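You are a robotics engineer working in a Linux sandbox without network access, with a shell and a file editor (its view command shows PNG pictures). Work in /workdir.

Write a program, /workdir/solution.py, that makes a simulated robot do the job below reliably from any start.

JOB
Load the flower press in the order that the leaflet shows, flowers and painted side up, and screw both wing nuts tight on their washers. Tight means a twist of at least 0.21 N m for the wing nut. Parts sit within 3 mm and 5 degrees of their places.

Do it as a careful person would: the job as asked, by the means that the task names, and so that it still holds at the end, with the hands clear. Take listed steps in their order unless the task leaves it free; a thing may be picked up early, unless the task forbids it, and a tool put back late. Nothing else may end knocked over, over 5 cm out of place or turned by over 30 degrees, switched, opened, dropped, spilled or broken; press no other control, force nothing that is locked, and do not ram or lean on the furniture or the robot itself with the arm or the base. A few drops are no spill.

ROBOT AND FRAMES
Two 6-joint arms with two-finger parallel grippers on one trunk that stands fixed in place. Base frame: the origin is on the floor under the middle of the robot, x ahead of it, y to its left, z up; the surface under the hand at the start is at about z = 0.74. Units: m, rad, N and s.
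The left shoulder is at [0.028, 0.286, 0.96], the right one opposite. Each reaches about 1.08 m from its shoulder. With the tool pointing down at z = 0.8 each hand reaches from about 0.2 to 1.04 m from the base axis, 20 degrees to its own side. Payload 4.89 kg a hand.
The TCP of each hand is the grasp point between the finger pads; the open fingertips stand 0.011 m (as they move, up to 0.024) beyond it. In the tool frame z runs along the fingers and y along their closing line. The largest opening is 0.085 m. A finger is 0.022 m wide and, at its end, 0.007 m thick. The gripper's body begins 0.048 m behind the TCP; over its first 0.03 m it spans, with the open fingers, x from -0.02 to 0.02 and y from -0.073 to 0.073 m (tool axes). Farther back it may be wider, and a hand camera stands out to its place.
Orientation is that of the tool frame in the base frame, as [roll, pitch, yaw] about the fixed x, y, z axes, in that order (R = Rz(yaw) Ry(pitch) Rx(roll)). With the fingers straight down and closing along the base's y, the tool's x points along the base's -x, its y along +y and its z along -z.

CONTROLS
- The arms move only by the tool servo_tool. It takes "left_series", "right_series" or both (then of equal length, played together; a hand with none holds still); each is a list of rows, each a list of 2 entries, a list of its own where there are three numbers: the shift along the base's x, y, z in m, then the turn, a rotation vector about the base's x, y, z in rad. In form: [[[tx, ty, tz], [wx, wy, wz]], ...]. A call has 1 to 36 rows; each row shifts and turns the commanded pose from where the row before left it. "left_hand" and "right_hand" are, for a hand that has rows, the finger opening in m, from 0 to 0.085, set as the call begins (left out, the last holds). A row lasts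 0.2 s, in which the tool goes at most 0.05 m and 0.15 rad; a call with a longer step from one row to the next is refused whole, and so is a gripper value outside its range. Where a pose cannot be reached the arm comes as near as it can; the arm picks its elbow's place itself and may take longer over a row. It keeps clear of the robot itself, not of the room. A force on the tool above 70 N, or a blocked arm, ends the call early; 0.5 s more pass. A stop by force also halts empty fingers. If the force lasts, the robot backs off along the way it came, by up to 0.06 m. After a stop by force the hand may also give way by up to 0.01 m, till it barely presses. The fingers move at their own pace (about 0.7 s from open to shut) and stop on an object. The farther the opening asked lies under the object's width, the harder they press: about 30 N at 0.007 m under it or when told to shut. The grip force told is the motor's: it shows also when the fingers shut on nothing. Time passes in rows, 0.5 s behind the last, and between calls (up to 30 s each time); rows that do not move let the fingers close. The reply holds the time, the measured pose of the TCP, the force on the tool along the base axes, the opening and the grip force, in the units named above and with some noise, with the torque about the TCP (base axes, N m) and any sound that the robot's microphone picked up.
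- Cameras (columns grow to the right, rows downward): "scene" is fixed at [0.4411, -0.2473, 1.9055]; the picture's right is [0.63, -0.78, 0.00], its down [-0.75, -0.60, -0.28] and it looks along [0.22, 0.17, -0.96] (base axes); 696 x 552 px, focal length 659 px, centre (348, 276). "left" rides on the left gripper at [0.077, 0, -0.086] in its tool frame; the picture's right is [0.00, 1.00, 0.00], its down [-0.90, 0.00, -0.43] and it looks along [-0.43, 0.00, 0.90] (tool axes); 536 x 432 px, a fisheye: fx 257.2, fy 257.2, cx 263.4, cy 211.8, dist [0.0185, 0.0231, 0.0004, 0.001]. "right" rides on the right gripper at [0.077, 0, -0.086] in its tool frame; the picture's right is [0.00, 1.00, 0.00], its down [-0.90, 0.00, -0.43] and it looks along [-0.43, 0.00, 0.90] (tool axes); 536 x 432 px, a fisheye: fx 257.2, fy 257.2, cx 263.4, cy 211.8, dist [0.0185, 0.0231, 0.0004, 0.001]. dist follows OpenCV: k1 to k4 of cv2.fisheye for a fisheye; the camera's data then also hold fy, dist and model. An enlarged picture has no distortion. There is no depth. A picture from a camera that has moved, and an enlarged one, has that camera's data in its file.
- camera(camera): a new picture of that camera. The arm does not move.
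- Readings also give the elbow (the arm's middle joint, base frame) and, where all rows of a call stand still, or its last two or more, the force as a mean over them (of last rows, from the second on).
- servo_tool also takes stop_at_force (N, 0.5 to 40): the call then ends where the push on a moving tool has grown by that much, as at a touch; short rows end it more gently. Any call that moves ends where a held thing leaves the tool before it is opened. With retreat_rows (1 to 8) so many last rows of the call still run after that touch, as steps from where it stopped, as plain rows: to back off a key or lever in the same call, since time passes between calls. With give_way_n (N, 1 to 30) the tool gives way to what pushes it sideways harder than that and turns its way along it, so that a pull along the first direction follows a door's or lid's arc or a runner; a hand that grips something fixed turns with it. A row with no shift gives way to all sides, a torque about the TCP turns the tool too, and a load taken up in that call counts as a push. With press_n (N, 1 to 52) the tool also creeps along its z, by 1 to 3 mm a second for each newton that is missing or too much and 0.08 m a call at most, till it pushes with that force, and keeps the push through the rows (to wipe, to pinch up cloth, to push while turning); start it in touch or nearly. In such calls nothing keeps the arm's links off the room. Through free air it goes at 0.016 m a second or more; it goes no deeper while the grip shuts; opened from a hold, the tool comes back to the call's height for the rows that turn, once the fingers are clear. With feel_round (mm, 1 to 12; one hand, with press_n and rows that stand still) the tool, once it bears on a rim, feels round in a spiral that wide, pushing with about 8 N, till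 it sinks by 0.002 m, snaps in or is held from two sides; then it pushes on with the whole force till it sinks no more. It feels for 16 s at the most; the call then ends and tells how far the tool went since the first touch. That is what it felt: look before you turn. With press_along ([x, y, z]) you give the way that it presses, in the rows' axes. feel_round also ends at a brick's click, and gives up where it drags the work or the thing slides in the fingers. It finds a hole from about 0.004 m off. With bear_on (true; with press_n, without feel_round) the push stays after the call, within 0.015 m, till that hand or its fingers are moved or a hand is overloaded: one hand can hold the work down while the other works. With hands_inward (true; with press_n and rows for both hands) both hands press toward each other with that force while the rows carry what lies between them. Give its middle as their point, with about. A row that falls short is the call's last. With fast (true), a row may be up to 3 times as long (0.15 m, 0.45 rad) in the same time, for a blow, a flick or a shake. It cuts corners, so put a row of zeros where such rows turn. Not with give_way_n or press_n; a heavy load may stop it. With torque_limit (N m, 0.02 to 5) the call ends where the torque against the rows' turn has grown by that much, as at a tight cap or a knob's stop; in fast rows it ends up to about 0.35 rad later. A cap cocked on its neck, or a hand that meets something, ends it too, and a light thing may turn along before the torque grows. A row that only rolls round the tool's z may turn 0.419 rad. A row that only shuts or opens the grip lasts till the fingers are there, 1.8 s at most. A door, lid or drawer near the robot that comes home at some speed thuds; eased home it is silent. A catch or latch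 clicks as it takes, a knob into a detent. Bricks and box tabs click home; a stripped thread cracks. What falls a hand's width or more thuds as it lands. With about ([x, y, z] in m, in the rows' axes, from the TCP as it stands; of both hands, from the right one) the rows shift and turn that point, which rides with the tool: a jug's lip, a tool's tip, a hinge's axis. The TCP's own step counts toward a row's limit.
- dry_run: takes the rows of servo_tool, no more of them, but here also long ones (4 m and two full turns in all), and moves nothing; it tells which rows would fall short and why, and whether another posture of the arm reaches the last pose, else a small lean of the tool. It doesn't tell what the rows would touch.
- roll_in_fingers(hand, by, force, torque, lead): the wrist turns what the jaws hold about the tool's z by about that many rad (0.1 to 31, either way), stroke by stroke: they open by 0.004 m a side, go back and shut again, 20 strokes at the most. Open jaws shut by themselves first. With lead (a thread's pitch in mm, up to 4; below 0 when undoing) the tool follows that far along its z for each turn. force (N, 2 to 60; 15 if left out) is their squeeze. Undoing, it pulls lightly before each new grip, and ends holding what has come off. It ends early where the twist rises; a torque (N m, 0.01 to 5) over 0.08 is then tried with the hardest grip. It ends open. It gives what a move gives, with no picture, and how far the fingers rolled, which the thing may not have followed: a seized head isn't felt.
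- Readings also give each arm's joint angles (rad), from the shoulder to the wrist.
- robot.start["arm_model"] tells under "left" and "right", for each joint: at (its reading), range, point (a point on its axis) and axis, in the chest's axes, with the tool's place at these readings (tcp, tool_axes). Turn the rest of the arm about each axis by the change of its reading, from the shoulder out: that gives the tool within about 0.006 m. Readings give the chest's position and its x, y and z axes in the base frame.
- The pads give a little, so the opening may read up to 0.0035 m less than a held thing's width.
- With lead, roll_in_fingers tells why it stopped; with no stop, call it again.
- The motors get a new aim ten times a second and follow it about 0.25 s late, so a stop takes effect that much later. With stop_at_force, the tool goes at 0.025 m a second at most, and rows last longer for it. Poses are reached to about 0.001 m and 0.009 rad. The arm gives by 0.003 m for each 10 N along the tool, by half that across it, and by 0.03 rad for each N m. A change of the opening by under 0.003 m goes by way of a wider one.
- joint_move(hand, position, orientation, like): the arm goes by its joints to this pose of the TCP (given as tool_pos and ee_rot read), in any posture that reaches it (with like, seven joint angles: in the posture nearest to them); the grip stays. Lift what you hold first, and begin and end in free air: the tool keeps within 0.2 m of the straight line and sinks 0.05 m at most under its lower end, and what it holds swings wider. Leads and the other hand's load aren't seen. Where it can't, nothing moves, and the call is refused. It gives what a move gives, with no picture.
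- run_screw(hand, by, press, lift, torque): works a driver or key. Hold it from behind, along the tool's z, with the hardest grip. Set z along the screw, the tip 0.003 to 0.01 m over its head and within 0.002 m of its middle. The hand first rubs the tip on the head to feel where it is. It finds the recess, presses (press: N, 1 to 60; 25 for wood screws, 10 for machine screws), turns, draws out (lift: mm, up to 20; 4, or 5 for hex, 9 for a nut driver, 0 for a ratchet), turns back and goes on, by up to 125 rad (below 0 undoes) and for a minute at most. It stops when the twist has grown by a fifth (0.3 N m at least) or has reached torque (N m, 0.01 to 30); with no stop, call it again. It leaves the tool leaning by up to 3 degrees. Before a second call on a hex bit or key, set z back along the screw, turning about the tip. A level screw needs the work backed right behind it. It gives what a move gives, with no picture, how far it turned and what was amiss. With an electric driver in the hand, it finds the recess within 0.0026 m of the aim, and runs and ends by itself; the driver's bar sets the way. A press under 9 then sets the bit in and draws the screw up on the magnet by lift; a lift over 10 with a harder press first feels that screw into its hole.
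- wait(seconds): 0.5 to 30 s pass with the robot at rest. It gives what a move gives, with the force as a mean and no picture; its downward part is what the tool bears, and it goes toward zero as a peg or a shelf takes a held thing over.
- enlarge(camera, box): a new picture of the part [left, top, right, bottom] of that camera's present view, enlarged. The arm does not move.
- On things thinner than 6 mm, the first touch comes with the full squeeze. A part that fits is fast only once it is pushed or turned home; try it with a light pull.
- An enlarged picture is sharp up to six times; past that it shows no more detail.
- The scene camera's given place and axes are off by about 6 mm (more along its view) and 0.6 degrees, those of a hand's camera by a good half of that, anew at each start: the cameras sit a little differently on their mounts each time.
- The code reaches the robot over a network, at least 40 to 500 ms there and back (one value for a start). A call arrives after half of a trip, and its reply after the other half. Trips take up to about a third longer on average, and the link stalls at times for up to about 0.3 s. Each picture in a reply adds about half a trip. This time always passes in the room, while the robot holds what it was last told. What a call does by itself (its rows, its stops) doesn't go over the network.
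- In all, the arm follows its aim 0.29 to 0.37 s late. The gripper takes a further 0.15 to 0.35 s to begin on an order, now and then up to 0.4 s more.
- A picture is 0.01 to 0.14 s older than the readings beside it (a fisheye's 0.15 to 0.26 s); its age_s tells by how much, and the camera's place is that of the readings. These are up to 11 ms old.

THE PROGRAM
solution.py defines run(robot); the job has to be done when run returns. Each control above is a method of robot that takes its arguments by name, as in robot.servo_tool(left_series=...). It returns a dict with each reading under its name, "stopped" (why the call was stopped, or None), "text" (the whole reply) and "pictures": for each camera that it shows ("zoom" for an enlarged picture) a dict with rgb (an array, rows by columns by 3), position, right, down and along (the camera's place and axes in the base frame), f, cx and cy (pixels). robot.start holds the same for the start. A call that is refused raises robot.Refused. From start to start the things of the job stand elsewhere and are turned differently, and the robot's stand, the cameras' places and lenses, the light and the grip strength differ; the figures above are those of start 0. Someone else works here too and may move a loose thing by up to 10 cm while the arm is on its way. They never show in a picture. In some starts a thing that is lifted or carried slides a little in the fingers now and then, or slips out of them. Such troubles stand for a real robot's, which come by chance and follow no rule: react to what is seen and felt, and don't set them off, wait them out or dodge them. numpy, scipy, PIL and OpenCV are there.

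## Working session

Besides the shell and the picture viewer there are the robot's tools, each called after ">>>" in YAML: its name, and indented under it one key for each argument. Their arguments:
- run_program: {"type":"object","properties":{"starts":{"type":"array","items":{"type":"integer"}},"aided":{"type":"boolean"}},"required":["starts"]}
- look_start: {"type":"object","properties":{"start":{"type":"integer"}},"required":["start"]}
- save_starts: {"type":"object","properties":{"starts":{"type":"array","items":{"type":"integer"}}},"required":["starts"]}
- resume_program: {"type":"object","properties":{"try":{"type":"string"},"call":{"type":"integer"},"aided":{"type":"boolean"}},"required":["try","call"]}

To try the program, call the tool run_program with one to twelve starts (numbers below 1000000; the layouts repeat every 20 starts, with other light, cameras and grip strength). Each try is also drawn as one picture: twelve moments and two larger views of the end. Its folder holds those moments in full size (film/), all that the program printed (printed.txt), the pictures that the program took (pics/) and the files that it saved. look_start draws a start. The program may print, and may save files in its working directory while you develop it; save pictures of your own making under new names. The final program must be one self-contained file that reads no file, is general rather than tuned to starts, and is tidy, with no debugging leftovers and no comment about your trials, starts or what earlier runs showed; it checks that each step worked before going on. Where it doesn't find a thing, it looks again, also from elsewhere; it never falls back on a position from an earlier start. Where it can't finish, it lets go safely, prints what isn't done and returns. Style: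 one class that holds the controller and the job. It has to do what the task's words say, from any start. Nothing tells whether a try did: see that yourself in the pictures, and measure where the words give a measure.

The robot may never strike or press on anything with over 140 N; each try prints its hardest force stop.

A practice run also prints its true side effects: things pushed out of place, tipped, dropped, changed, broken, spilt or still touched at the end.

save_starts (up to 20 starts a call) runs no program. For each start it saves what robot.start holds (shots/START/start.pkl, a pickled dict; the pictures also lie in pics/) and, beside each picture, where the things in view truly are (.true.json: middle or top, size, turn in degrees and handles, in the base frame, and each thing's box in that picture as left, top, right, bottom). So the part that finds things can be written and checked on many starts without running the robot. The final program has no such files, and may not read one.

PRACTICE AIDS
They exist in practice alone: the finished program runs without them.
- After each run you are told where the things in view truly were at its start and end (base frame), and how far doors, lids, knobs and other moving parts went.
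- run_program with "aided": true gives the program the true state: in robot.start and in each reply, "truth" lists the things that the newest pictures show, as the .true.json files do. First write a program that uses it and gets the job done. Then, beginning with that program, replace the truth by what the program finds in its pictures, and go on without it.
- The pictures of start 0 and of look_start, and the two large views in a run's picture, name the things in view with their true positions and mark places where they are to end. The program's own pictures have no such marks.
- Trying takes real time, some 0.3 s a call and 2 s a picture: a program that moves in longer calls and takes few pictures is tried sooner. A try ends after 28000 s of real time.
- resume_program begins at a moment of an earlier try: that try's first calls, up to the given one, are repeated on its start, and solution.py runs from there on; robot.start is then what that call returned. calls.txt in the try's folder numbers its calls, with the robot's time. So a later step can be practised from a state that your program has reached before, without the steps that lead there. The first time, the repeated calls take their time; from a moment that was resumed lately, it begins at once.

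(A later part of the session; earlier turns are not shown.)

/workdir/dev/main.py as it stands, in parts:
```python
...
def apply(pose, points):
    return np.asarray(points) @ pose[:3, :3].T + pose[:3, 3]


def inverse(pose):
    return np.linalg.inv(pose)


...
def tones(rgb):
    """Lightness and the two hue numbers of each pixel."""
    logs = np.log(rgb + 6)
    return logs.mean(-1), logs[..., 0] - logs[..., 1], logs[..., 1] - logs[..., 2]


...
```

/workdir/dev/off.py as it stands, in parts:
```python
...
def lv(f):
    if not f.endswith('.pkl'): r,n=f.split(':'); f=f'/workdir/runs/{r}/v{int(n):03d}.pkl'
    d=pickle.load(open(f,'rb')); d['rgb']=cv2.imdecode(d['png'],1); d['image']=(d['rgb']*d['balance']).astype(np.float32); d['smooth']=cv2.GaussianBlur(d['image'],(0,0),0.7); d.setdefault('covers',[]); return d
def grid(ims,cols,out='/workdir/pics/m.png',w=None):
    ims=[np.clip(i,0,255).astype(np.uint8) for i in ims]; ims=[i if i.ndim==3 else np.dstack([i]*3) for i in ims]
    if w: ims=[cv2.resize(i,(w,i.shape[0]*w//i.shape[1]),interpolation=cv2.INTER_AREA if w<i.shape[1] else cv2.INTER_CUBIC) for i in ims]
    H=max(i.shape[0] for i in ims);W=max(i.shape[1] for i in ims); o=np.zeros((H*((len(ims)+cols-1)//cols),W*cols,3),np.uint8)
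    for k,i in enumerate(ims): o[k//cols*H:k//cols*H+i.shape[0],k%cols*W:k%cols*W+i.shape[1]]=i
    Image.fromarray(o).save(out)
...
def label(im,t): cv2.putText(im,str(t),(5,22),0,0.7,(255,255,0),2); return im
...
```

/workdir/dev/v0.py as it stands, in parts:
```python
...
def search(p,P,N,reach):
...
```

View /workdir/runs/011_start0/film.png

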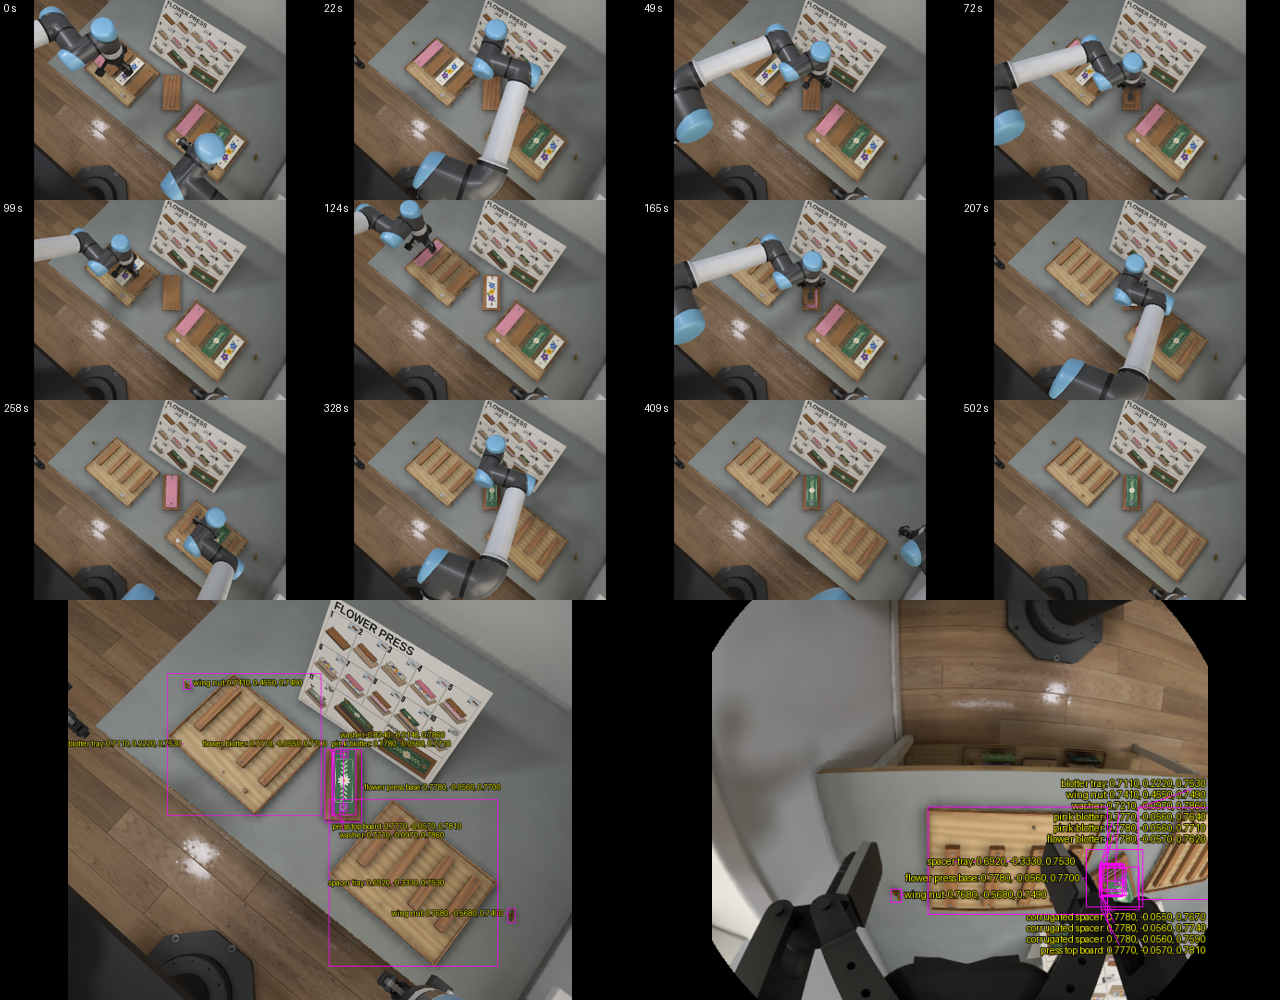

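```bash
cd /workdir/runs; grep -B8 -A22 -m1 "SETBACK" 011_start4/log.txt | cut -c1-200; echo; grep -B8 -A22 -m1 "SETBACK" 011_start12/log.txt | cut -c1-200; cd ../dev; python3 - <<'EOF'
from off import *
grid([label(lv(f)['rgb'].copy(),f[4:]) for f in ('011_start4:30','011_start4:31','011_start12:57','011_start12:58')],2,w=640)
EOF
```

```text
[68 119s v26] STEP layer 3 (pink blotter)
[70 122s v27] pink blotter [([0.692, 0.468], -0.1, 0.82), ([0.764, 0.506], 1.26, 0.2)]
[72 126s v28] pink blotter [([0.692, 0.468], -0.1, 0.87)]
[72 126s v28] sheet [0.6929 0.4672 0.7633] -0.121 tilt 0.003 support 0.94
[75 131s v28] settled 2 [ 0.4  0.8  0.2  1.8  1.8 -4.9]
[76 133s v28] take short -0.0006
[77 134s v28] grip 0.0538 30.3 [-0.4, -0.6, 0.6] [-0.61  0.    8.45]
[78 138s v28] stopped: stopped in row 16 (left hand): the held thing left the tool; the commanded pose is now the [0.6676, 0.1442, 0.8242]
[78 138s v28] SETBACK the part has slipped out of the fingers
[82 145s v29] base [0.6581 0.0868 0.756 ] -0.2682 support 0.99 3
[82 145s v29] placed [-0.7 -0.  -1.7  0.5  7.4 -5.8] support 0.91 colour 0.0
[84 148s v30] pink blotter [([0.68, 0.286], -0.1, 0.77)]
[86 151s v31] pink blotter [([0.68, 0.286], -0.1, 0.66)]
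[86 151s v31] sheet [0.679  0.2833 0.7573] -0.121 tilt 0.322 support 0.95
[90 157s v31] settled 3 [ 0.3  0.7 -0.5  2.1  3.8 -4.2]
[91 159s v31] stopped: stopped in row 5 (left hand): the force on the tool changed by as much as was asked; the c [0.6787, 0.2835, 0.7845]
[92 160s v31] take short 0.0276
[95 165s v31] settled 1 [-0.1  0.1  0.5 -0.3  2.1 -2.2]
[96 167s v31] stopped: stopped in row 4 (left hand): the force on the tool changed by as much as was asked; the c [0.6793, 0.2833, 0.7832]
[97 168s v31] take short 0.028
[101 174s v31] settled 2 [ 0.3  0.8  0.2 -2.2 -4.8  4.8]
[102 175s v31] stopped: stopped in row 4 (left hand): the force on the tool changed by as much as was asked; the c [0.6484, 0.2864, 0.7842]
[103 177s v31] take short 0.0288
[105 180s v31] settled 0 [-0.  -0.6  0.  -0.2  3.  -4.2]
[106 182s v31] stopped: stopped in row 4 (left hand): the force on the tool changed by as much as was asked; the c [0.7086, 0.2801, 0.7843]
[107 183s v31] take short 0.0278
[111 189s v31] settled 2 [ 0.1 -0.7 -0.  -1.6  0.2 -4.2]
[112 191s v31] stopped: stopped in row 4 (left hand): the force on the tool changed by as much as was asked; the c [0.6233, 0.2912, 0.7844]
[113 192s v31] take short 0.0292
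[116 197s v31] settled 1 [ 0.3 -0.  -1.1  1.6 -0.2  4.8]
[117 199s v31] stopped: stopped in row 5 (left hand): the force on the tool changed by as much as was asked; the c [0.7337, 0.2767, 0.784]

[165 239s v53] STEP layer 8 (top board)
[167 242s v54] top board [([0.79, -0.302], 0.21, 0.81), ([0.832, -0.236], -1.36, 0.2)]
[169 245s v55] top board [([0.79, -0.302], 0.21, 0.79)]
[169 245s v55] sheet [ 0.7891 -0.3026  0.77  ] 0.228 tilt 0.003 support 0.99
[170 246s v55] settled 0 [ 0.3 -0.  -0.6  5.2 -1.9  1. ]
[171 249s v55] take short 0.0006
[172 251s v55] grip 0.0534 36.3 [1.3, 0.1, 2.6] [-0.01  0.    2.65]
[173 253s v55] stopped: stopped in row 11 (right hand): the held thing left the tool; the commanded pose is now th [0.7722, -0.1546, 0.8261]
[173 253s v55] SETBACK the part has slipped out of the fingers
[177 258s v56] base [0.7481 0.0533 0.756 ] 0.6615 support 1.0 3
[177 258s v56] placed [ 0.4  0.  -5.6 42.7 10.4  2.1] support 0.63 colour 0.0
[179 261s v57] top board [([0.785, -0.269], 0.26, 0.82)]
[181 263s v58] top board [([0.781, -0.271], 0.26, 0.76)]
[181 263s v58] sheet [ 0.7826 -0.269   0.7644] 0.26 tilt 0.286 support 0.94
[182 265s v58] settled 0 [-0.3 -0.6  0.5 -0.   6.2 -0. ]
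[183 267s v58] stopped: stopped in row 8 (right hand): the force on the tool changed by as much as was asked; the  [0.7829, -0.2685, 0.7807]
[184 268s v58] take short 0.0229
[186 271s v58] settled 0 [-0.1  0.5  0.1  4.2 -2.  -1. ]
[187 273s v58] stopped: stopped in row 8 (right hand): the force on the tool changed by as much as was asked; the  [0.783, -0.2697, 0.7794]
[188 274s v58] take short 0.0235
[190 277s v58] settled 0 [-0.1  0.3 -0.8 -7.3 -2.  -1. ]
[191 279s v58] stopped: stopped in row 8 (right hand): the force on the tool changed by as much as was asked; the  [0.7534, -0.2769, 0.7805]
[192 280s v58] take short 0.0235
[195 284s v58] settled 1 [-0.1 -0.4 -0.8 -1.6  3.7 -1. ]
[196 286s v58] stopped: stopped in row 8 (right hand): the force on the tool changed by as much as was asked; the  [0.8124, -0.2615, 0.7802]
[197 288s v58] take short 0.0236
[199 291s v58] settled 0 [ 0.1  0.5 -0.7  4.2 -2.  -1. ]
[200 293s v58] stopped: stopped in row 7 (right hand): the force on the tool changed by as much as was asked; the  [0.7293, -0.2836, 0.7802]
[201 294s v58] take short 0.023
[203 297s v58] settled 0 [-0.1  0.1  0.1 -2.1  1.5  1. ]
[204 299s v58] stopped: stopped in row 6 (right hand): the force on the tool changed by as much as was asked; the  [0.8359, -0.2549, 0.7834]
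```

View /workdir/pics/m.png

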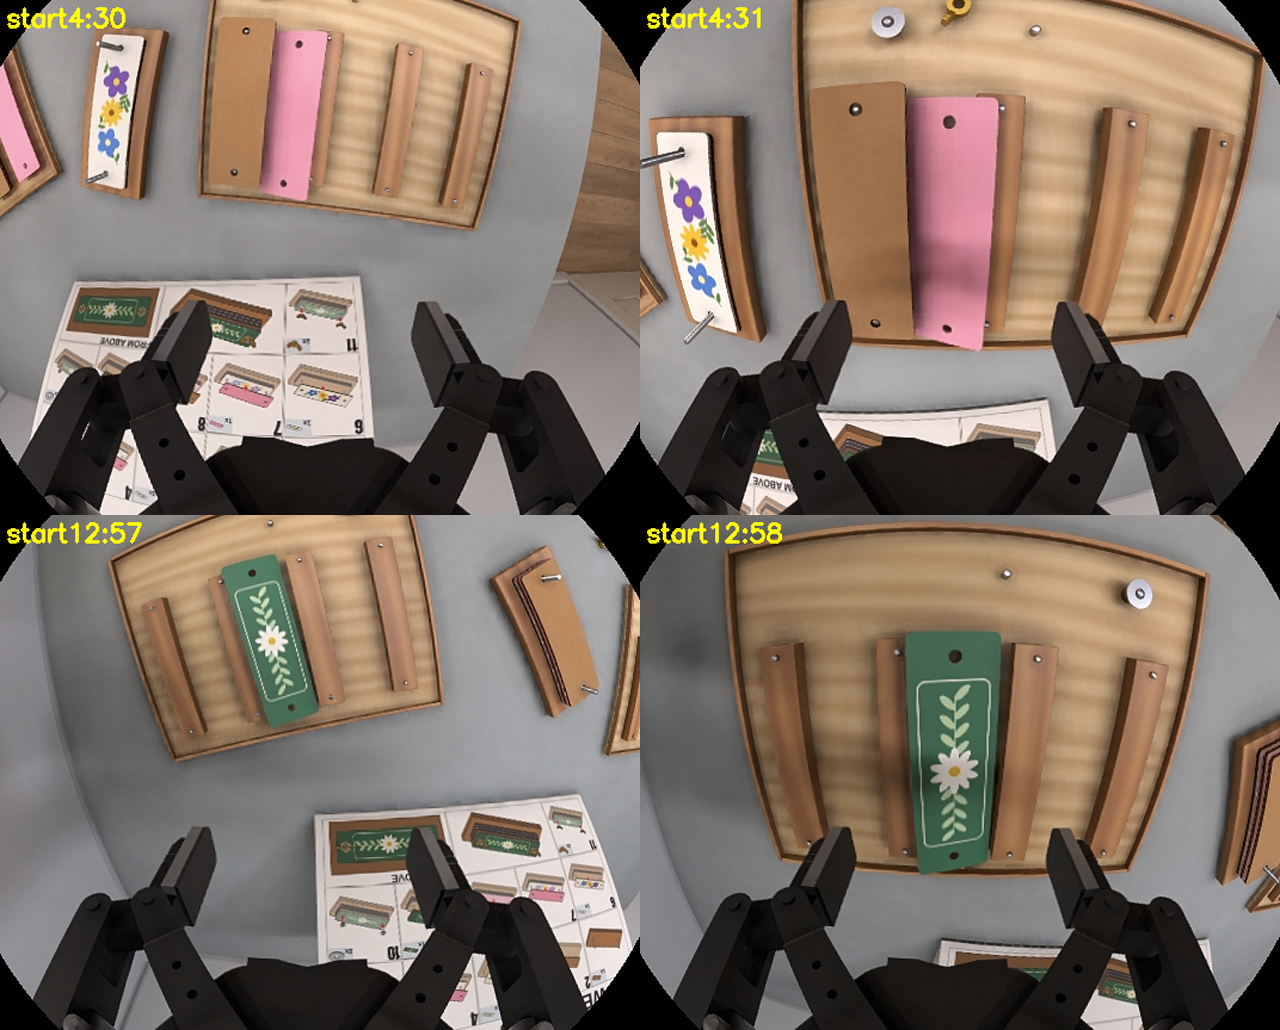

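```bash
cd /workdir/runs; for s in 5 8 14; do echo "=== $s"; grep -B16 -A8 -m1 "SETBACK" 011_start$s/log.txt | cut -c1-170; done
```

```text
=== 5
[141 290s v45] pink blotter [([0.656, -0.248], -0.16, 0.25)]
[144 297s v46] pink blotter []
[147 304s v47] pink blotter [([0.658, -0.246], -0.16, 0.53), ([0.722, -0.204], 1.36, 0.21)]
[149 308s v48] pink blotter [([0.656, -0.246], -0.16, 0.85)]
[149 308s v48] sheet [ 0.6552 -0.245   0.7641] -0.178 tilt 0.014 support 0.94
[153 315s v48] settled 3 [ 0.3  0.4  1.   1.  -3.2  5.2]
[154 317s v48] take short 0.0006
[155 319s v48] grip 0.0541 28.2 [-0.2, 0.1, -0.6] [-0.18  0.    9.74]
[157 323s v49] held [ 0.23 -0.32 10.14] [ 6. -6. -2.] support 0.84
[157 323s v49] base [ 0.5757 -0.0842  0.756 ] 0.1149 support 1.0 1
[158 325s v49] settled 1 [ 0.1 -0.5 -0.3  5.4  2.7 -0.3]
[160 328s v50] held [ 0.03 -0.42 10.21] [12. -7. -2.] support 0.84
[160 328s v50] in: short -0.0005
[161 330s v50] down [0.5759, -0.0836, 0.791] [-0.7, -1.1, 0.7]
[165 338s v51] base [ 0.576  -0.0844  0.756 ] 0.1149 support 1.0 3
[165 338s v51] placed [-0.2  0.1  2.2 -2.9 16.4 -1.1] support 0.85 colour 0.1
[165 338s v51] SETBACK the part is not in its place
[169 344s v52] base [ 0.5758 -0.0846  0.756 ] 0.1159 support 1.0 3
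[169 344s v52] placed [-0.  -0.1  2.5  1.4 20.4 -0.6] support 0.87 colour 0.75
[169 344s v52] STEP layer 7 (spacer)
[171 348s v53] spacer [([0.64, -0.322], -0.16, 0.61), ([0.624, -0.484], -0.21, 0.4), ([0.668, -0.236], -0.16, 0.39)]
[173 352s v54] spacer [([0.642, -0.322], -0.16, 0.61)]
[173 352s v54] sheet [ 0.6412 -0.3219  0.7655] -0.178 tilt 0.003 support 1.0
[175 357s v54] settled 1 [-0.  -0.3 -1.   5.5 -1.   3.4]
[176 359s v54] take short -0.0009
=== 8
[241 367s v77] base [0.7602 0.0266 0.756 ] -1.2353 support 1.0 3
[242 367s v78] bolt [ 0.7831 -0.0394  0.8005] [-0.08  0.14 -0.  ] support 1.0
[245 370s v80] held [-0.8   0.67 17.05] [13. -6. -2.] support 0.95
[245 370s v80] board [-0.1 -0.3  0.1] support 0.8
[247 373s v80] settled 2 [-0.2  0.1  0.1  4.8 -2.2  7.4]
[248 374s v80] stopped: stopped in row 4 (right hand): the force on the tool changed by as much as was asked; the  [0.781, -0.0408, 0.8187]
[248 374s v80] in: short 0.0071
[252 379s v81] base [0.7601 0.0263 0.756 ] -1.2345 support 1.0 3
[253 379s v82] bolt [ 0.7832 -0.0396  0.8005] [-0.06  0.14 -0.  ] support 1.0
[256 382s v84] held [-1.25  0.61 17.24] [ 11. -18.  -2.] support 0.93
[256 382s v84] board [ 0.  -0.2 -0.1] support 0.84
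[258 385s v84] settled 2 [-0.2 -0.2  0.7  2.8 -5.5  1.4]
[259 386s v84] stopped: stopped in row 5 (right hand): the force on the tool changed by as much as was asked; the  [0.783, -0.0414, 0.8188]
[259 386s v84] in: short 0.0069
[263 391s v85] base [0.7603 0.0263 0.756 ] -1.235 support 1.0 3
[264 391s v86] bolt [ 0.7832 -0.0397  0.8005] [-0.15  0.11 -0.  ] support 1.0
[264 391s v86] SETBACK the washer does not go onto the bolt
[266 396s v86] settled 1 [-0.6  0.4  0.1 -4.   5.   2. ]
[267 398s v86] stopped: stopped in row 6 (right hand): the force on the tool changed by as much as was asked; the  [0.5911, -0.1585, 0.7811]
[271 404s v87] base [0.7602 0.0261 0.756 ] -1.235 support 1.0 3
[272 404s v88] small washer [ 0.7835 -0.0409  0.7982] -1.235 support 0.42
[274 408s v89] washer [([0.591, -0.159], 0.0, 0.78), ([0.754, -0.09], 0.0, 0.57), ([0.776, -0.086], 0.0, 0.5)]
[276 411s v90] washer [([0.591, -0.158], 0.0, 0.76), ([0.558, -0.18], 0.0, 0.4), ([0.556, -0.149], 0.0, 0.33)]
[277 411s v91] small washer [ 0.5916 -0.1589  0.7622] -0.0 support 1.0
[279 414s v92] base [0.7603 0.0262 0.756 ] -1.2341 support 1.0 3
=== 14
[289 456s v95] settled 1 [ 0.1  0.4  0.2 -0.5 -0.4 -0.7]
[290 458s v95] take short 0.0001
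[291 460s v95] grip 0.0028 36.1 [0.0, -0.1, 0.5] [ 0.33  0.   25.86]
[294 463s v97] held [-1.96  0.36 30.1 ] [0. 2. 1.] support 1.0
[294 463s v97] board [-0.7  0.1  0. ] support 0.99
[297 467s v97] settled 3 [ 0.1 -0.   0.9  5.  -4.6 -0.3]
[298 469s v97] stopped: stopped in row 6 (right hand): the force on the tool changed by as much as was asked; the  [0.7027, -0.1312, 0.8345]
[298 469s v97] in: short 0.0034
[301 476s v98] base [ 0.6354 -0.1167  0.756 ] -0.1862 support 0.95 3
[302 476s v99] bolt [ 0.7039 -0.1296  0.8005] [-0.23  0.05 -0.  ] support 1.0
[305 482s v101] held [-3.52  0.28 32.7 ] [0. 2. 1.] support 0.83
[305 482s v101] board [-0.9  0.3 -0.1] support 0.99
[308 486s v101] settled 3 [-0.5 -0.2  0.9 -2.7  1.2 -0.3]
[309 488s v101] in: short 0.0012
[313 496s v102] base [ 0.6353 -0.1165  0.756 ] -0.1872 support 0.99 3
[313 496s v102] wing nut []
[313 496s v102] SETBACK the part is not in its place
[317 500s v103] base [ 0.6351 -0.1165  0.756 ] -0.1868 support 1.0 3
[317 500s v103] wing nut []
[319 504s v104] wing nut [([0.75, -0.174], -1.05, 0.52), ([0.755, -0.158], 0.79, 0.24), ([0.74, -0.545], 0.0, 0.22)]
[321 508s v105] wing nut [([0.752, -0.172], -1.15, 0.57), ([0.758, -0.157], 0.63, 0.42), ([0.767, -0.178], 0.21, 0.19)]
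[322 508s v106] small wing nut [ 0.7514 -0.1717  0.7454] -1.181 support 0.25
[324 511s v107] wing nut [([0.751, -0.172], -0.94, 0.52), ([0.756, -0.157], 0.84, 0.44), ([0.766, -0.173], 0.63, 0.16)]
[326 513s v108] wing nut [([0.752, -0.173], -1.15, 0.56), ([0.758, -0.157], 0.63, 0.42), ([0.766, -0.176], 0.31, 0.19)]
[327 513s v109] small wing nut [ 0.7512 -0.1725  0.7495] -1.188 support 0.27
```

```bash
cd /workdir/runs; for s in 18; do echo "=== $s"; grep -B40 -A6 -m1 "SETBACK" 011_start$s/log.txt | grep -v settled| cut -c1-150; done;  echo "=== 9"; grep -B9 -A22 -m1 "SETBACK" 011_start9/log.txt | cut -c1-170
```

```text
=== 18
[254 418s v86] wing nut [([0.46, -0.054], 0.21, 0.39), ([0.466, -0.065], -1.36, 0.13)]
[255 418s v87] small wing nut [ 0.4601 -0.0546  0.748 ] 0.175 support 0.96
[258 424s v87] take short -0.0006
[259 426s v87] grip 0.0027 33.2 [0.2, -0.6, 0.2] [-0.45  0.   25.18]
[262 429s v89] held [-1.7   0.   27.73] [ -2. -35.  -0.] support 0.75
[262 429s v89] board [-0.1 -1.1 -0.8] support 0.96
[264 433s v89] stopped: stopped in row 6 (left hand): the force on the tool changed by as much as was asked; the c [0.5746, 0.0874, 0.8343]
[264 433s v89] in: short 0.0055
[267 437s v90] base [0.5696 0.0173 0.756 ] 1.4952 support 1.0 3
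[268 437s v91] bolt [0.5752 0.087  0.8005] [ 0.25 -0.08 -0.  ] support 1.0
[271 440s v93] held [-1.64  0.   27.36] [ -1. -38.  -0.] support 0.75
[271 440s v93] board [ 0.  -1.2 -0.3] support 0.97
[273 444s v93] stopped: stopped in row 6 (left hand): the force on the tool changed by as much as was asked; the c [0.5751, 0.0866, 0.8332]
[273 444s v93] in: short 0.0048
[276 448s v94] base [0.5695 0.0174 0.756 ] 1.496 support 1.0 3
[277 448s v95] bolt [0.575  0.0871 0.8005] [ 0.19 -0.13 -0.  ] support 1.0
[280 451s v97] held [-1.72  0.   27.51] [ -1. -37.  -0.] support 0.75
[280 451s v97] board [-0.  -1.3 -0.7] support 0.95
[282 455s v97] stopped: stopped in row 6 (left hand): the force on the tool changed by as much as was asked; the c [0.5747, 0.0867, 0.8334]
[282 455s v97] in: short 0.0048
[285 459s v98] base [0.5698 0.0175 0.756 ] 1.498 support 1.0 3
[286 459s v99] bolt [0.5749 0.0872 0.8005] [ 0.09 -0.05 -0.  ] support 1.0
[289 462s v101] held [-1.58  0.   27.48] [ -2. -35.  -0.] support 0.75
[289 462s v101] board [-0.5 -1.3 -0.5] support 0.96
[291 466s v101] stopped: stopped in row 5 (left hand): the force on the tool changed by as much as was asked; the c [0.5734, 0.0865, 0.8344]
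[291 466s v101] in: short 0.0059
[294 470s v102] base [0.5694 0.0177 0.756 ] 1.4989 support 1.0 3
[295 470s v103] bolt [0.5747 0.0874 0.8005] [ 0.27 -0.16 -0.  ] support 1.0
[298 473s v105] held [-1.73  0.   27.42] [ -2. -35.  -0.] support 0.75
[298 473s v105] board [ 0.  -1.5 -0.6] support 0.96
[302 480s v105] stopped: stopped in row 6 (left hand): the force on the tool changed by as much as was asked; the c [0.5751, 0.0873, 0.8336]
[302 480s v105] in: short 0.0051
[305 483s v106] base [0.5695 0.0175 0.756 ] 1.4994 support 1.0 3
[306 483s v107] bolt [0.5748 0.0873 0.8005] [ 0.24 -0.01 -0.  ] support 1.0
[306 483s v107] SETBACK the wing nut does not go onto the bolt
[313 497s v108] base [0.5693 0.0174 0.756 ] 1.4993 support 1.0 3
[313 497s v108] wing nut []
[315 500s v109] wing nut [([0.466, -0.034], -1.57, 0.14), ([0.617, 0.429], 0.0, 0.12), ([0.555, 0.425], 0.0, 0.1)]
[318 506s v110] wing nut [([0.461, -0.058], 0.26, 0.35), ([0.472, -0.068], -1.57, 0.21), ([0.448, -0.049], -1.31, 0.19)]
[320 510s v111] wing nut [([0.46, -0.057], 0.1, 0.24)]
=== 9
[335 590s v104] base [ 0.6222 -0.0564  0.756 ] 0.1606 support 1.0 3
[336 590s v105] small washer [ 0.5531 -0.0672  0.7869] 0.161 support 0.84
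[336 590s v105] STEP setting on wing nut 1
[339 598s v106] wing nut [([0.681, -0.154], 0.26, 0.47), ([0.535, -0.556], 0.26, 0.18), ([0.699, -0.469], 0.26, 0.17)]
[341 603s v107] wing nut [([0.681, -0.153], 0.1, 0.17)]
[342 603s v108] small wing nut [ 0.6811 -0.1521  0.7481] 0.214 support 0.94
[344 606s v109] base [ 0.6218 -0.0576  0.756 ] 0.158 support 1.0 3
[345 606s v110] bolt [ 0.691  -0.0469  0.8005] [ 0.06 -0.28 -0.  ] support 1.0
[347 609s v111] wing nut [([0.678, -0.153], 0.21, 0.15)]
[347 609s v111] SETBACK the wing nut is no longer where it was seen
[351 615s v112] base [ 0.6214 -0.0574  0.756 ] 0.1577 support 1.0 3
[351 615s v112] wing nut []
[353 619s v113] wing nut [([0.681, -0.154], 0.26, 0.51), ([0.535, -0.556], 0.26, 0.2), ([0.679, -0.167], -1.31, 0.19)]
[355 624s v114] wing nut [([0.681, -0.152], 0.1, 0.16)]
[356 624s v115] small wing nut [ 0.6813 -0.152   0.7478] 0.213 support 0.94
[358 627s v116] base [ 0.6216 -0.0575  0.756 ] 0.1574 support 1.0 3
[359 627s v117] bolt [ 0.6907 -0.0466  0.8005] [-0.11 -0.11 -0.  ] support 1.0
[361 630s v118] wing nut [([0.679, -0.155], 0.21, 0.2)]
[362 630s v119] small wing nut [ 0.6812 -0.1524  0.7481] 0.213 support 0.94
[366 640s v119] settled 3 [-0.3 -0.8  1.1  3.9 -1.2  1.2]
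[367 642s v119] take short 0.0011
[368 643s v119] grip 0.0 33.0 [-0.1, 0.1, -0.4] [-1.45  0.   26.85]
[368 643s v119] SETBACK the part has slipped out of the fingers
[372 651s v120] base [ 0.6217 -0.0576  0.756 ] 0.157 support 1.0 3
[372 651s v120] wing nut []
[374 655s v121] wing nut [([0.665, 0.067], 0.0, 0.27), ([0.587, -0.179], -0.52, 0.26), ([0.624, 0.071], 0.0, 0.25)]
[376 660s v122] wing nut []
[378 664s v123] wing nut [([0.586, -0.179], -0.63, 0.3), ([0.594, -0.17], 1.26, 0.13)]
[379 664s v124] small wing nut [ 0.5864 -0.1793  0.7477] -0.639 support 0.81
[381 669s v125] base [ 0.6217 -0.0575  0.756 ] 0.1577 support 1.0 3
[382 669s v126] bolt [ 0.6909 -0.0467  0.8005] [ 0.04 -0.12 -0.  ] support 1.0
[384 674s v127] wing nut [([0.586, -0.18], -0.52, 0.34), ([0.581, -0.191], 0.84, 0.13)]
```

```bash
cd /workdir/dev; python3 - <<'EOF'
from off import *
grid([label(lv(f)['rgb'].copy(),f[4:]) for f in ('011_start5:45','011_start5:47','011_start5:51','011_start5:52','011_start14:101','011_start14:102','011_start14:105','011_start14:106','011_start18:89')],3,w=430)
for f in ('011_start5:45','011_start5:47','011_start5:51','011_start5:52'):
    v=lv(f); im=v['image']; l,r,y=tones(im); print(f, v['balance'], np.median(im[200:300,200:340].reshape(-1,3),0))
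EOF
grep -n "v7[0-9]\|v6[89]" ../runs/011_start8/log.txt | grep -v settled | cut -c1-150 | head -24;  grep -A30 "v109\]" ../runs/011_start14/log.txt | grep -v "settled\|base \["| cut -c1-150 | tail -24
```

```text
011_start5:45 [1.     0.9864 1.0211] [172.     172.619  172.5704]
011_start5:47 [1.     0.9864 1.0211] [132.     132.1769 130.7042]
011_start5:51 [1.     0.9864 1.0211] [181.     162.7551 132.7465]
011_start5:52 [1.     0.9864 1.0211] [157.     139.0816 112.3239]
155:[209 330s v68] held [-0.87  0.4  16.77] [ 7. -6. -2.] support 0.94
156:[209 330s v68] board [-0.1 -0.1 -0. ] support 0.87
158:[212 335s v68] stopped: stopped in row 5 (right hand): the force on the tool changed by as much as was asked; the  [0.7821, -0.0403, 0.8181]
159:[212 335s v68] in: short 0.0067
160:[216 340s v69] base [0.7602 0.0263 0.756 ] -1.235 support 1.0 3
161:[217 340s v70] bolt [ 0.7831 -0.0396  0.8005] [-0.11  0.16 -0.  ] support 1.0
162:[220 343s v72] held [-0.9   0.55 17.44] [11. -5. -2.] support 0.94
163:[220 343s v72] board [-0.2 -0.2 -0.3] support 0.83
165:[225 349s v72] stopped: stopped in row 5 (right hand): the force on the tool changed by as much as was asked; the  [0.7825, -0.0402, 0.8179]
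166:[225 349s v72] in: short 0.0059
167:[229 354s v73] base [0.7604 0.0266 0.756 ] -1.2346 support 1.0 3
168:[230 354s v74] bolt [ 0.7833 -0.0394  0.8005] [-0.14  0.08 -0.  ] support 1.0
169:[233 357s v76] held [-1.23  0.45 17.36] [12. -6. -2.] support 0.94
170:[233 357s v76] board [-0.1 -0.6 -0.1] support 0.81
172:[237 362s v76] stopped: stopped in row 6 (right hand): the force on the tool changed by as much as was asked; the  [0.7829, -0.0396, 0.8183]
173:[237 362s v76] in: short 0.0063
174:[241 367s v77] base [0.7602 0.0266 0.756 ] -1.2353 support 1.0 3
175:[242 367s v78] bolt [ 0.7831 -0.0394  0.8005] [-0.08  0.14 -0.  ] support 1.0
[329 517s v110] wing nut []
[332 523s v111] wing nut [([0.769, 0.092], 0.26, 0.29), ([0.708, 0.124], 0.26, 0.28), ([0.709, 0.071], 0.26, 0.27)]
[334 527s v112] wing nut []
[336 529s v113] wing nut []
[338 531s v114] wing nut []
[341 538s v115] wing nut [([0.571, -0.214], 0.52, 0.56), ([0.751, -0.173], -1.05, 0.51), ([0.756, -0.157], 0.79, 0.31)]
[343 541s v116] wing nut [([0.574, -0.212], 0.63, 0.45), ([0.58, -0.222], -1.26, 0.13), ([0.562, -0.205], -0.84, 0.09)]
[344 541s v117] small wing nut [ 0.5731 -0.2113  0.7477] 0.728 support 0.92
[347 546s v119] bolt [ 0.7037 -0.1293  0.8005] [-0.24  0.08 -0.  ] support 1.0
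[349 550s v120] wing nut [([0.574, -0.212], 0.73, 0.42), ([0.565, -0.204], -0.94, 0.14)]
[350 550s v121] small wing nut [ 0.573  -0.2112  0.7479] 0.729 support 0.92
[353 557s v121] take short 0.0007
[354 558s v121] grip 0.003 36.0 [0.5, 0.0, 0.1] [-1.29  0.   26.53]
[357 561s v123] held [-2.19  0.   26.39] [  0. -14.  -1.] support 0.5
[357 561s v123] board [-0.7 -0.1 -0.1] support 0.99
[360 566s v123] stopped: stopped in row 4 (right hand): the force on the tool changed by as much as was asked; the  [0.7048, -0.1294, 0.8354]
[360 566s v123] in: short 0.0079
[364 573s v125] bolt [ 0.7038 -0.1293  0.8005] [-0.29  0.12 -0.  ] support 1.0
[367 578s v127] held [ 0.09  0.03 29.75] [  0. -12.  -1.] support 0.51
[367 578s v127] board [-0.9  0.  -0.1] support 0.99
[370 583s v127] stopped: stopped in row 6 (right hand): the force on the tool changed by as much as was asked; the  [0.7022, -0.1307, 0.8334]
[370 583s v127] in: short 0.0059
[374 590s v129] bolt [ 0.7034 -0.1296  0.8005] [-0.22  0.08 -0.  ] support 1.0
[377 596s v131] held [-1.77  0.   26.84] [  0. -13.  -1.] support 0.5
```

View /workdir/pics/m.png

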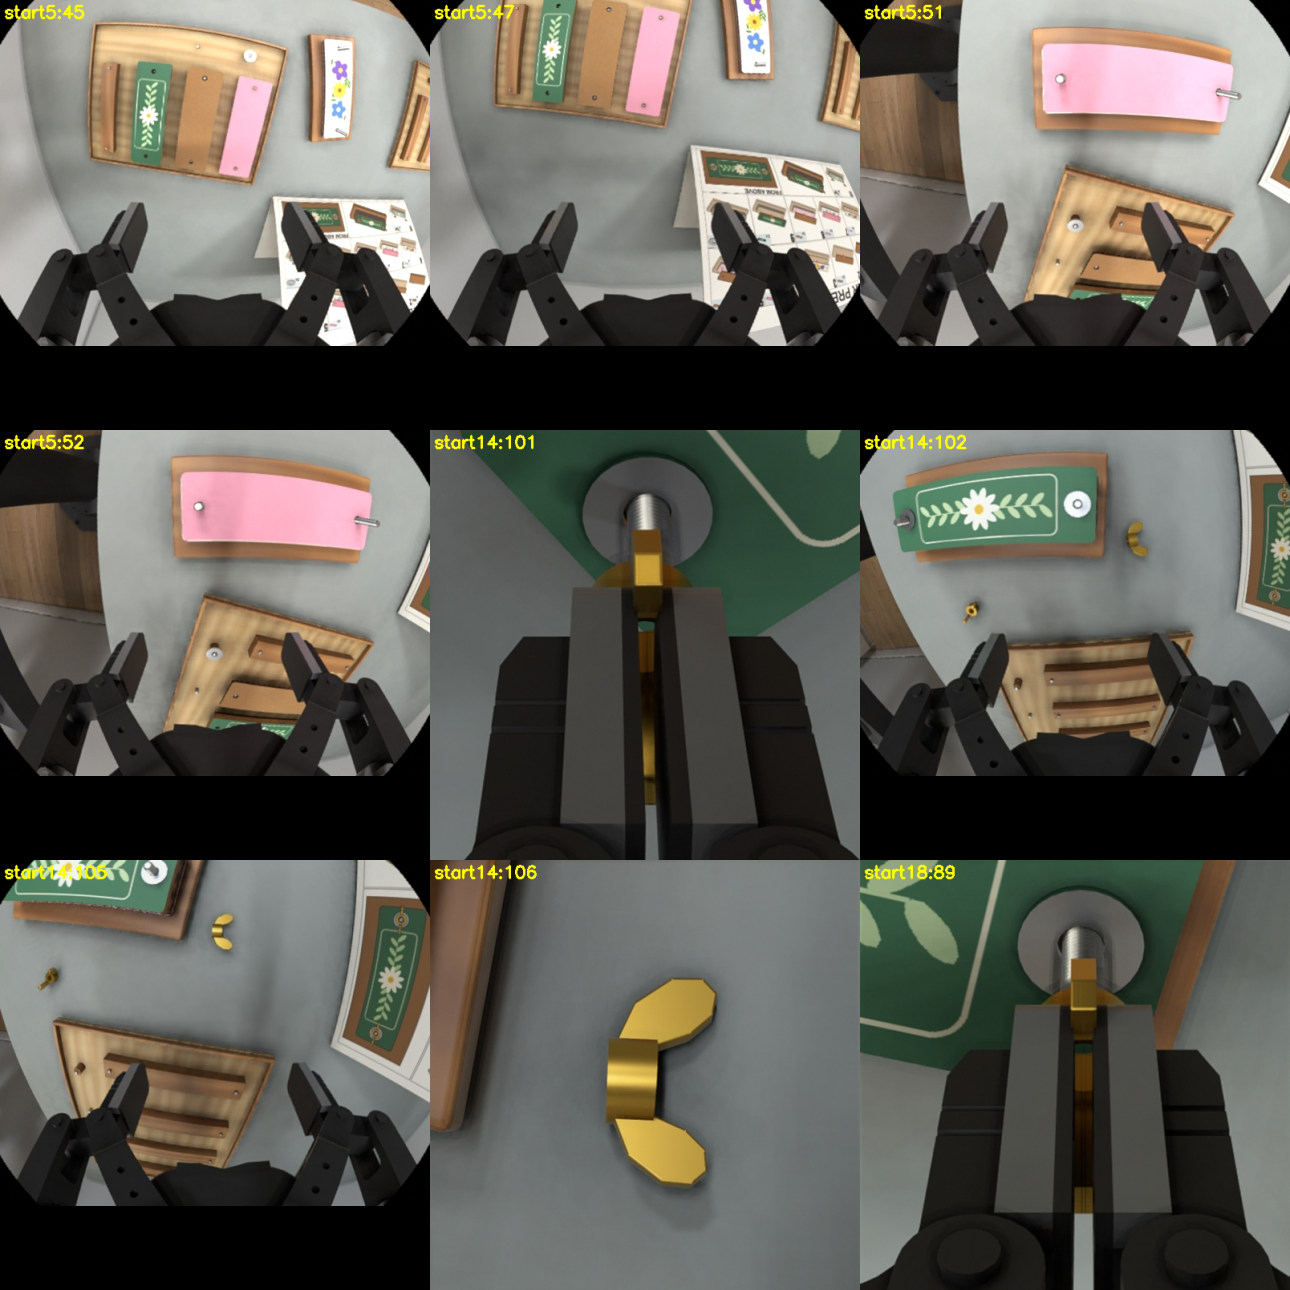

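```bash
cd /workdir/dev; cat > t14.py <<'EOF'
from off import *
import re
v=lv('011_start18:89'); print([t for t in v['truth'] if 'nut' in str(t)][:2] if isinstance(v['truth'],list) else v['truth'].keys())
for run in sorted(glob.glob('/workdir/runs/011_*')):
    r=run.split('/')[-1]; L=open(run+'/log.txt').read().split('\n'); step=''
    for i,l in enumerate(L):
        if 'STEP' in l: step=l.split('STEP')[1]
        if ' held [' in l and ('nut' in step or 'washer' in step):
            n=int(re.search(r' v(\d+)\]',l).group(1)); v=lv(f'{r}:{n}'); kind='nut' if 'nut' in step else 'washer'
            ts=[t for t in v['truth'] if kind in t['name']]
            if not ts: print(r,n,'no truth'); continue
            p=min((np.array(t.get('middle',t.get('top'))) for t in ts),key=lambda p:np.linalg.norm(p-v['tool'][:3,3]))
            est=np.array(re.search(r'held \[(.*?)\]',l).group(1).split(),float)
            tr=apply(inverse(v['tool']),p)*1000; tr[2]+= 0.8 if kind=='nut' else -0.8
            nx=[m for m in L[i:i+6] if 'in: short' in m]
            print(r[4:],n,kind,'est',est.round(1),'true',tr.round(1),'prior',(v['held'][:3,3]*1000).round(1),l.split('] [')[-1][-28:], nx[0].split('short')[1] if nx else '')
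EOF
python3 t14.py
```

```text
[{'name': 'wing nut', 'centre': [0.386, -0.005, 0.749], 'size': [0.032, 0.013, 0.018], 'yaw': -130.0, 'tilt': 0, 'foot_top_z': [0.74, 0.757]}, {'name': 'wing nut', 'centre': [0.576, 0.087, 0.817], 'size': [0.032, 0.013, 0.018], 'yaw': -170.0, 'tilt': 0, 'foot_top_z': [0.808, 0.826]}]Traceback (most recent call last):
  File "/workdir/dev/t14.py", line 12, in <module>
    p=min((np.array(t.get('middle',t.get('top'))) for t in ts),key=lambda p:np.linalg.norm(p-v['tool'][:3,3]))
  File "/workdir/dev/t14.py", line 12, in <lambda>
    p=min((np.array(t.get('middle',t.get('top'))) for t in ts),key=lambda p:np.linalg.norm(p-v['tool'][:3,3]))
                                                                                           ~^~~~~~~~~~~~~~~~
TypeError: unsupported operand type(s) for -: 'NoneType' and 'float'
```

```bash
cd /workdir/dev; sed -i "s/t.get('middle',t.get('top'))/t['centre']/; 3d" t14.py; python3 t14.py
```

```text
start0 66 washer est [ 0.2  0.3 15.8] true [ 0.3 -0.1 14.4] prior [ 0.3  0.  15. ]  4. -0. -3.] support 0.9 
start0 70 washer est [ 0.3  0.4 15.8] true [ 0.3  0.2 14.7] prior [ 0.2  0.3 15.8]  4. -1. -3.] support 0.91  0.0007
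start0 82 washer est [-0.9 -0.2 16.4] true [-1.2  0.3 15.2] prior [-0.2  0.  16.4] 14. -9. -6.] support 0.92  0.001
start11 71 washer est [-0.2 -0.5 16.3] true [ 0.5  0.  16. ] prior [ 0.1  0.  15.9] -16. -14.  -4.] support 0.92  0.0066
start11 75 washer est [-0.3 -0.4 16.4] true [-0.4  0.2 15.9] prior [-0.1 -0.5 16.3] -23. -11.  -4.] support 0.9  -0.0002
start11 91 washer est [-0.2 -0.9 16.1] true [-0.   0.2 15. ] prior [ 0.1  0.  16. ] 15. -8. -2.] support 0.89  0.0001
start11 102 nut est [-0.2 -0.  27.3] true [ 1.5 -0.2 25.6] prior [ 0.4  0.  25.6]  -3. -10.  -0.] support 0.75  0.0002
start13 66 washer est [-0.3 -0.3 17.1] true [ 0.4 -0.2 15.9] prior [ 0.1  0.  16.6] -16.  -5.   2.] support 0.91  -0.0012
start13 78 washer est [-0.3  0.5 16.6] true [-0.5  0.  16.1] prior [ 0.3  0.  16. ]  -8. -13.   2.] support 0.89  0.0064
start13 82 washer est [-0.7  0.3 16.8] true [ 0.2  0.4 15.6] prior [-0.3  0.5 16.6] -14. -17.   2.] support 0.93  0.0
start13 93 nut est [-1.2  0.  26.5] true [-0.5 -0.1 26. ] prior [-0.3  0.  26. ]  -0. -12.  -2.] support 1.0  0.0075
start13 97 nut est [-1.   0.  26.6] true [-0.6  0.4 26.5] prior [-1.2  0.  26.5]  -0. -12.  -2.] support 1.0  0.006
start13 101 nut est [-1.4  0.  27.1] true [-0.4 -0.3 26.1] prior [-1.   0.  26.6] -0. -9. -2.] support 0.83  0.0061
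start13 105 nut est [-1.7  0.  26.9] true [-0.2 -0.1 26.1] prior [-1.4  0.  27.1]  -0. -10.  -2.] support 1.0  0.0071
start13 109 nut est [-0.4  0.  29.4] true [-0.8 -0.5 30.4] prior [-1.7  0.  26.9] -0. 17. -2.] support 1.0  0.0006
start14 74 washer est [ 1.2 -0.  16.4] true [ 1.4  0.3 16.1] prior [ 0.7  0.  16.3]  7. -1.  2.] support 0.91  -0.0005
start14 86 washer est [ 0.6 -0.  15. ] true [ 0.  -0.2 15.4] prior [ 1.1  0.  15.5] -10.   1.   8.] support 0.85  0.001
start14 97 nut est [-2.   0.4 30.1] true [ 0.4  0.3 25.9] prior [ 0.3  0.  25.9] 0. 2. 1.] support 1.0  0.0034
start14 101 nut est [-3.5  0.3 32.7] true [ 0.8  0.2 25.1] prior [-2.   0.4 30.1] 0. 2. 1.] support 0.83  0.0012
start14 123 nut est [-2.2  0.  26.4] true [-2.2  0.5 25.5] prior [-1.3  0.  26.5]   0. -14.  -1.] support 0.5  0.0079
start14 127 nut est [ 0.1  0.  29.8] true [-1.8  0.6 27.1] prior [-1.3  0.  26.5]   0. -12.  -1.] support 0.51  0.0059
start14 131 nut est [-1.8  0.  26.8] true [-1.7  0.6 26.8] prior [-1.3  0.  26.5]   0. -13.  -1.] support 0.5  0.0074
start14 135 nut est [-0.8 -0.  29.7] true [-2.2 -0.1 26.1] prior [-1.3  0.  26.5]   0. -51.  -1.] support 0.6  0.0031
start14 139 nut est [-1.9  0.  27. ] true [-2.1 -0.3 26.6] prior [-1.3  0.  26.5]   0. -14.  -1.] support 0.5  0.0003
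start18 66 washer est [ 0.6  0.7 17.2] true [ 0.   0.2 17. ] prior [ 0.1  0.  16.4]  -6. -14.   3.] support 0.9  -0.0002
start18 77 washer est [ 0.1 -0.2 16.6] true [ 0.5 -0.4 16.3] prior [ 0.1  0.  15.9] -2. -5. -0.] support 0.89  0.0008
start18 89 nut est [-1.7  0.  27.7] true [-0.7  0.  25.6] prior [-0.4  0.  25.2]  -2. -35.  -0.] support 0.75  0.0055
start18 93 nut est [-1.6  0.  27.4] true [-0.2  0.3 25.2] prior [-1.7  0.  27.7]  -1. -38.  -0.] support 0.75  0.0048
start18 97 nut est [-1.7  0.  27.5] true [-0.7 -0.1 25.4] prior [-1.6  0.  27.4]  -1. -37.  -0.] support 0.75  0.0048
start18 101 nut est [-1.6  0.  27.5] true [-0.9  0.  25.1] prior [-1.7  0.  27.5]  -2. -35.  -0.] support 0.75  0.0059
start18 105 nut est [-1.7  0.  27.4] true [-0.3  0.1 25. ] prior [-1.6  0.  27.5]  -2. -35.  -0.] support 0.75  0.0051
start18 118 nut est [ 1.6  0.2 28.9] true [-0.   0.2 25.7] prior [ 0.2  0.  26.6]  5. 10. -2.] support 0.4  -0.0001
start3 66 washer est [-1.3 -0.9 16.1] true [-1.9 -0.6 14.4] prior [-1.3  0.  15.6]  4. -7.  1.] support 0.93  0.006
start3 70 washer est [-1.  -0.4 15.8] true [-1.7 -0.2 15. ] prior [-1.3 -0.9 16.1]  10. -12.   1.] support 0.95  0.0013
start3 81 washer est [-0.4 -0.3 15.4] true [-0.6 -0.1 15.2] prior [-0.2  0.  15.5]  5. -9.  2.] support 0.93  0.0003
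start3 92 nut est [-0.7 -0.  26.3] true [-1.   0.2 24.9] prior [-0.2  0.  25.4]   5. -31.  -1.] support 0.75  0.0068
start3 96 nut est [ 1.4 -0.5 26.2] true [-0.7  0.1 25.6] prior [-0.7 -0.  26.3]   5. -53.  -1.] support 0.83  0.0059
start3 100 nut est [ 1.3 -0.6 27.2] true [-1.  -0.5 25. ] prior [ 1.4 -0.5 26.2]   5. -53.  -1.] support 0.52  0.0071
start3 104 nut est [ 0.5 -0.8 27.9] true [-0.2 -0.6 27.7] prior [ 1.4 -0.5 26.2]  6.  1. -1.] support 0.83  0.0072
start3 108 nut est [-0.2 -0.5 28.6] true [-0.5  0.3 27.7] prior [ 0.5 -0.8 27.9]  5.  2. -1.] support 0.83  0.0009
start5 71 washer est [-1.2 -0.3 16.8] true [-0.9 -0.1 15.8] prior [-0.9  0.  16.8] 13. -8. -1.] support 0.93  0.0063
start5 75 washer est [-1.  -0.3 16.6] true [-0.5  0.1 15.7] prior [-1.2 -0.3 16.8] 17. -6. -1.] support 0.91  0.0067
start5 79 washer est [-1.  -0.5 17. ] true [-0.4 -0.1 15.7] prior [-1.  -0.3 16.6] 20. -6. -1.] support 0.91  0.0044
start5 83 washer est [-1.6 -0.4 17. ] true [-1.1  0.4 15.6] prior [-1.  -0.5 17. ] 20. -7. -1.] support 0.89 
start5 87 washer est [-1.5 -0.7 17.3] true [-0.9  0.1 16.7] prior [-1.6 -0.4 17. ] 21. -8. -1.] support 0.9  -0.0006
start5 99 washer est [-0.2  0.5 17.1] true [ 0.1  0.  15.7] prior [ 0.6  0.  16. ] -16. -12.   1.] support 0.93  0.0008
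start5 115 nut est [-0.8  0.  25.1] true [-0.  -0.1 25. ] prior [-0.2  0.  25. ]   2. -19.  -1.] support 1.0  0.007
start5 119 nut est [-0.8 -0.  25.7] true [ 0.2  0.4 24.3] prior [-0.8  0.  25.1]   2. -50.  -1.] support 0.75  -0.0004
start7 71 washer est [ 2.2  0.2 18.1] true [ 2.3  1.  16.9] prior [ 2.1  0.  16.7] -1. -5.  1.] support 0.9  0.007
start7 75 washer est [ 2.  -0.  18.2] true [ 2.5 -0.2 17. ] prior [ 2.2  0.2 18.1]  -1. -10.   1.] support 0.92  -0.0004
start7 86 washer est [ 1.2 -0.7 17.6] true [ 1.  -0.2 17.1] prior [ 1.1  0.  17. ]   4. -16.  -1.] support 0.82  0.0015
start7 97 nut est [-0.3 -0.2 26.9] true [ 0.7  0.3 25.2] prior [-0.   0.  25.3]  -3. -15.  -1.] support 0.83  0.0059
start7 101 nut est [-1.3 -0.2 28. ] true [ 0.7 -0.1 25.3] prior [-0.3 -0.2 26.9]  -3. -43.  -1.] support 0.83  0.0056
start7 105 nut est [-0.8 -0.2 27.8] true [ 1.1  0.1 25.4] prior [-1.3 -0.2 28. ]  -3. -42.  -1.] support 0.83  0.0048
start7 109 nut est [ 0.2 -0.5 27.1] true [ 0.7 -0.  26.3] prior [-0.8 -0.3 27.8] -2. -5. -1.] support 0.83  0.0065
start7 113 nut est [ 3.2 -0.4 26.7] true [ 0.9 -0.1 26. ] prior [ 0.2 -0.5 27.1]  -3. -19.  -1.] support 0.42  -0.0011
start8 68 washer est [-0.9  0.4 16.8] true [-1.7 -0.7 15.6] prior [-0.9  0.  16.4]  7. -6. -2.] support 0.94  0.0067
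start8 72 washer est [-0.9  0.6 17.4] true [-1.7  0.1 16.7] prior [-0.9  0.4 16.8] 11. -5. -2.] support 0.94  0.0059
start8 76 washer est [-1.2  0.4 17.4] true [-1.3 -0.2 16.3] prior [-0.9  0.6 17.4] 12. -6. -2.] support 0.94  0.0063
start8 80 washer est [-0.8  0.7 17. ] true [-1.2  0.1 16.8] prior [-1.2  0.4 17.4] 13. -6. -2.] support 0.95  0.0071
start8 84 washer est [-1.2  0.6 17.2] true [-1.4 -0.1 16.4] prior [-0.8  0.7 17.1]  11. -18.  -2.] support 0.93  0.0069
start8 97 washer est [-0.6  0.5 17. ] true [-1.5 -0.3 16.2] prior [-1.   0.  16.4] -9. -7. -2.] support 0.89  0.0061
start8 101 washer est [-0.4  1.1 17. ] true [-1.1  0.3 16.6] prior [-0.6  0.5 17.1] -13.  -6.  -2.] support 0.92  -0.0001
start8 112 washer est [-0.2  0.  16.2] true [ 0.7 -0.2 15.6] prior [ 0.5  0.  15.2] -1. -5.  1.] support 0.93  0.0002
start8 123 nut est [-1.  -0.  24.6] true [-1.3  0.2 24.3] prior [-0.6  0.  24. ]  1. -1. -2.] support 0.92  0.0002
start9 74 washer est [-0.  -0.2 15.8] true [ 0.5 -0.5 15.2] prior [-0.2  0.  15.2] -15.   1.   2.] support 0.94  -0.0005
start9 87 washer est [ 0.2  0.2 17. ] true [ 0.6 -0.3 16.7] prior [-0.1  0.  16.6] -4. -6. -7.] support 0.89  0.0069
start9 91 washer est [ 0.  -0.1 17.3] true [ 0.2 -0.2 16.9] prior [ 0.3  0.2 17. ] -2. -7. -7.] support 0.89  0.0039
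start9 95 washer est [-0.1 -0.1 17. ] true [ 0.5  0.2 15.9] prior [ 0.1 -0.1 17.3]  1. -9. -7.] support 0.85  0.007
start9 99 washer est [ 0.   0.  17.1] true [ 0.7 -0.  16.7] prior [-0.1 -0.1 17. ]   0. -10.  -7.] support 0.88  0.0066
start9 103 washer est [-0.4  0.1 17.2] true [ 0.7 -0.  16. ] prior [ 0.   0.  17.1]   0. -13.  -7.] support 0.88  -0.0017
start9 130 nut est [-2.7  0.  28. ] true [-1.1  0.1 25.9] prior [-1.5  0.  26.4]  -4. -36.   1.] support 0.75  0.0065
start9 134 nut est [-2.3  0.  27.7] true [-1.3  0.2 26.9] prior [-2.7  0.  28. ]  -4. -42.   1.] support 0.75  -0.0008
```

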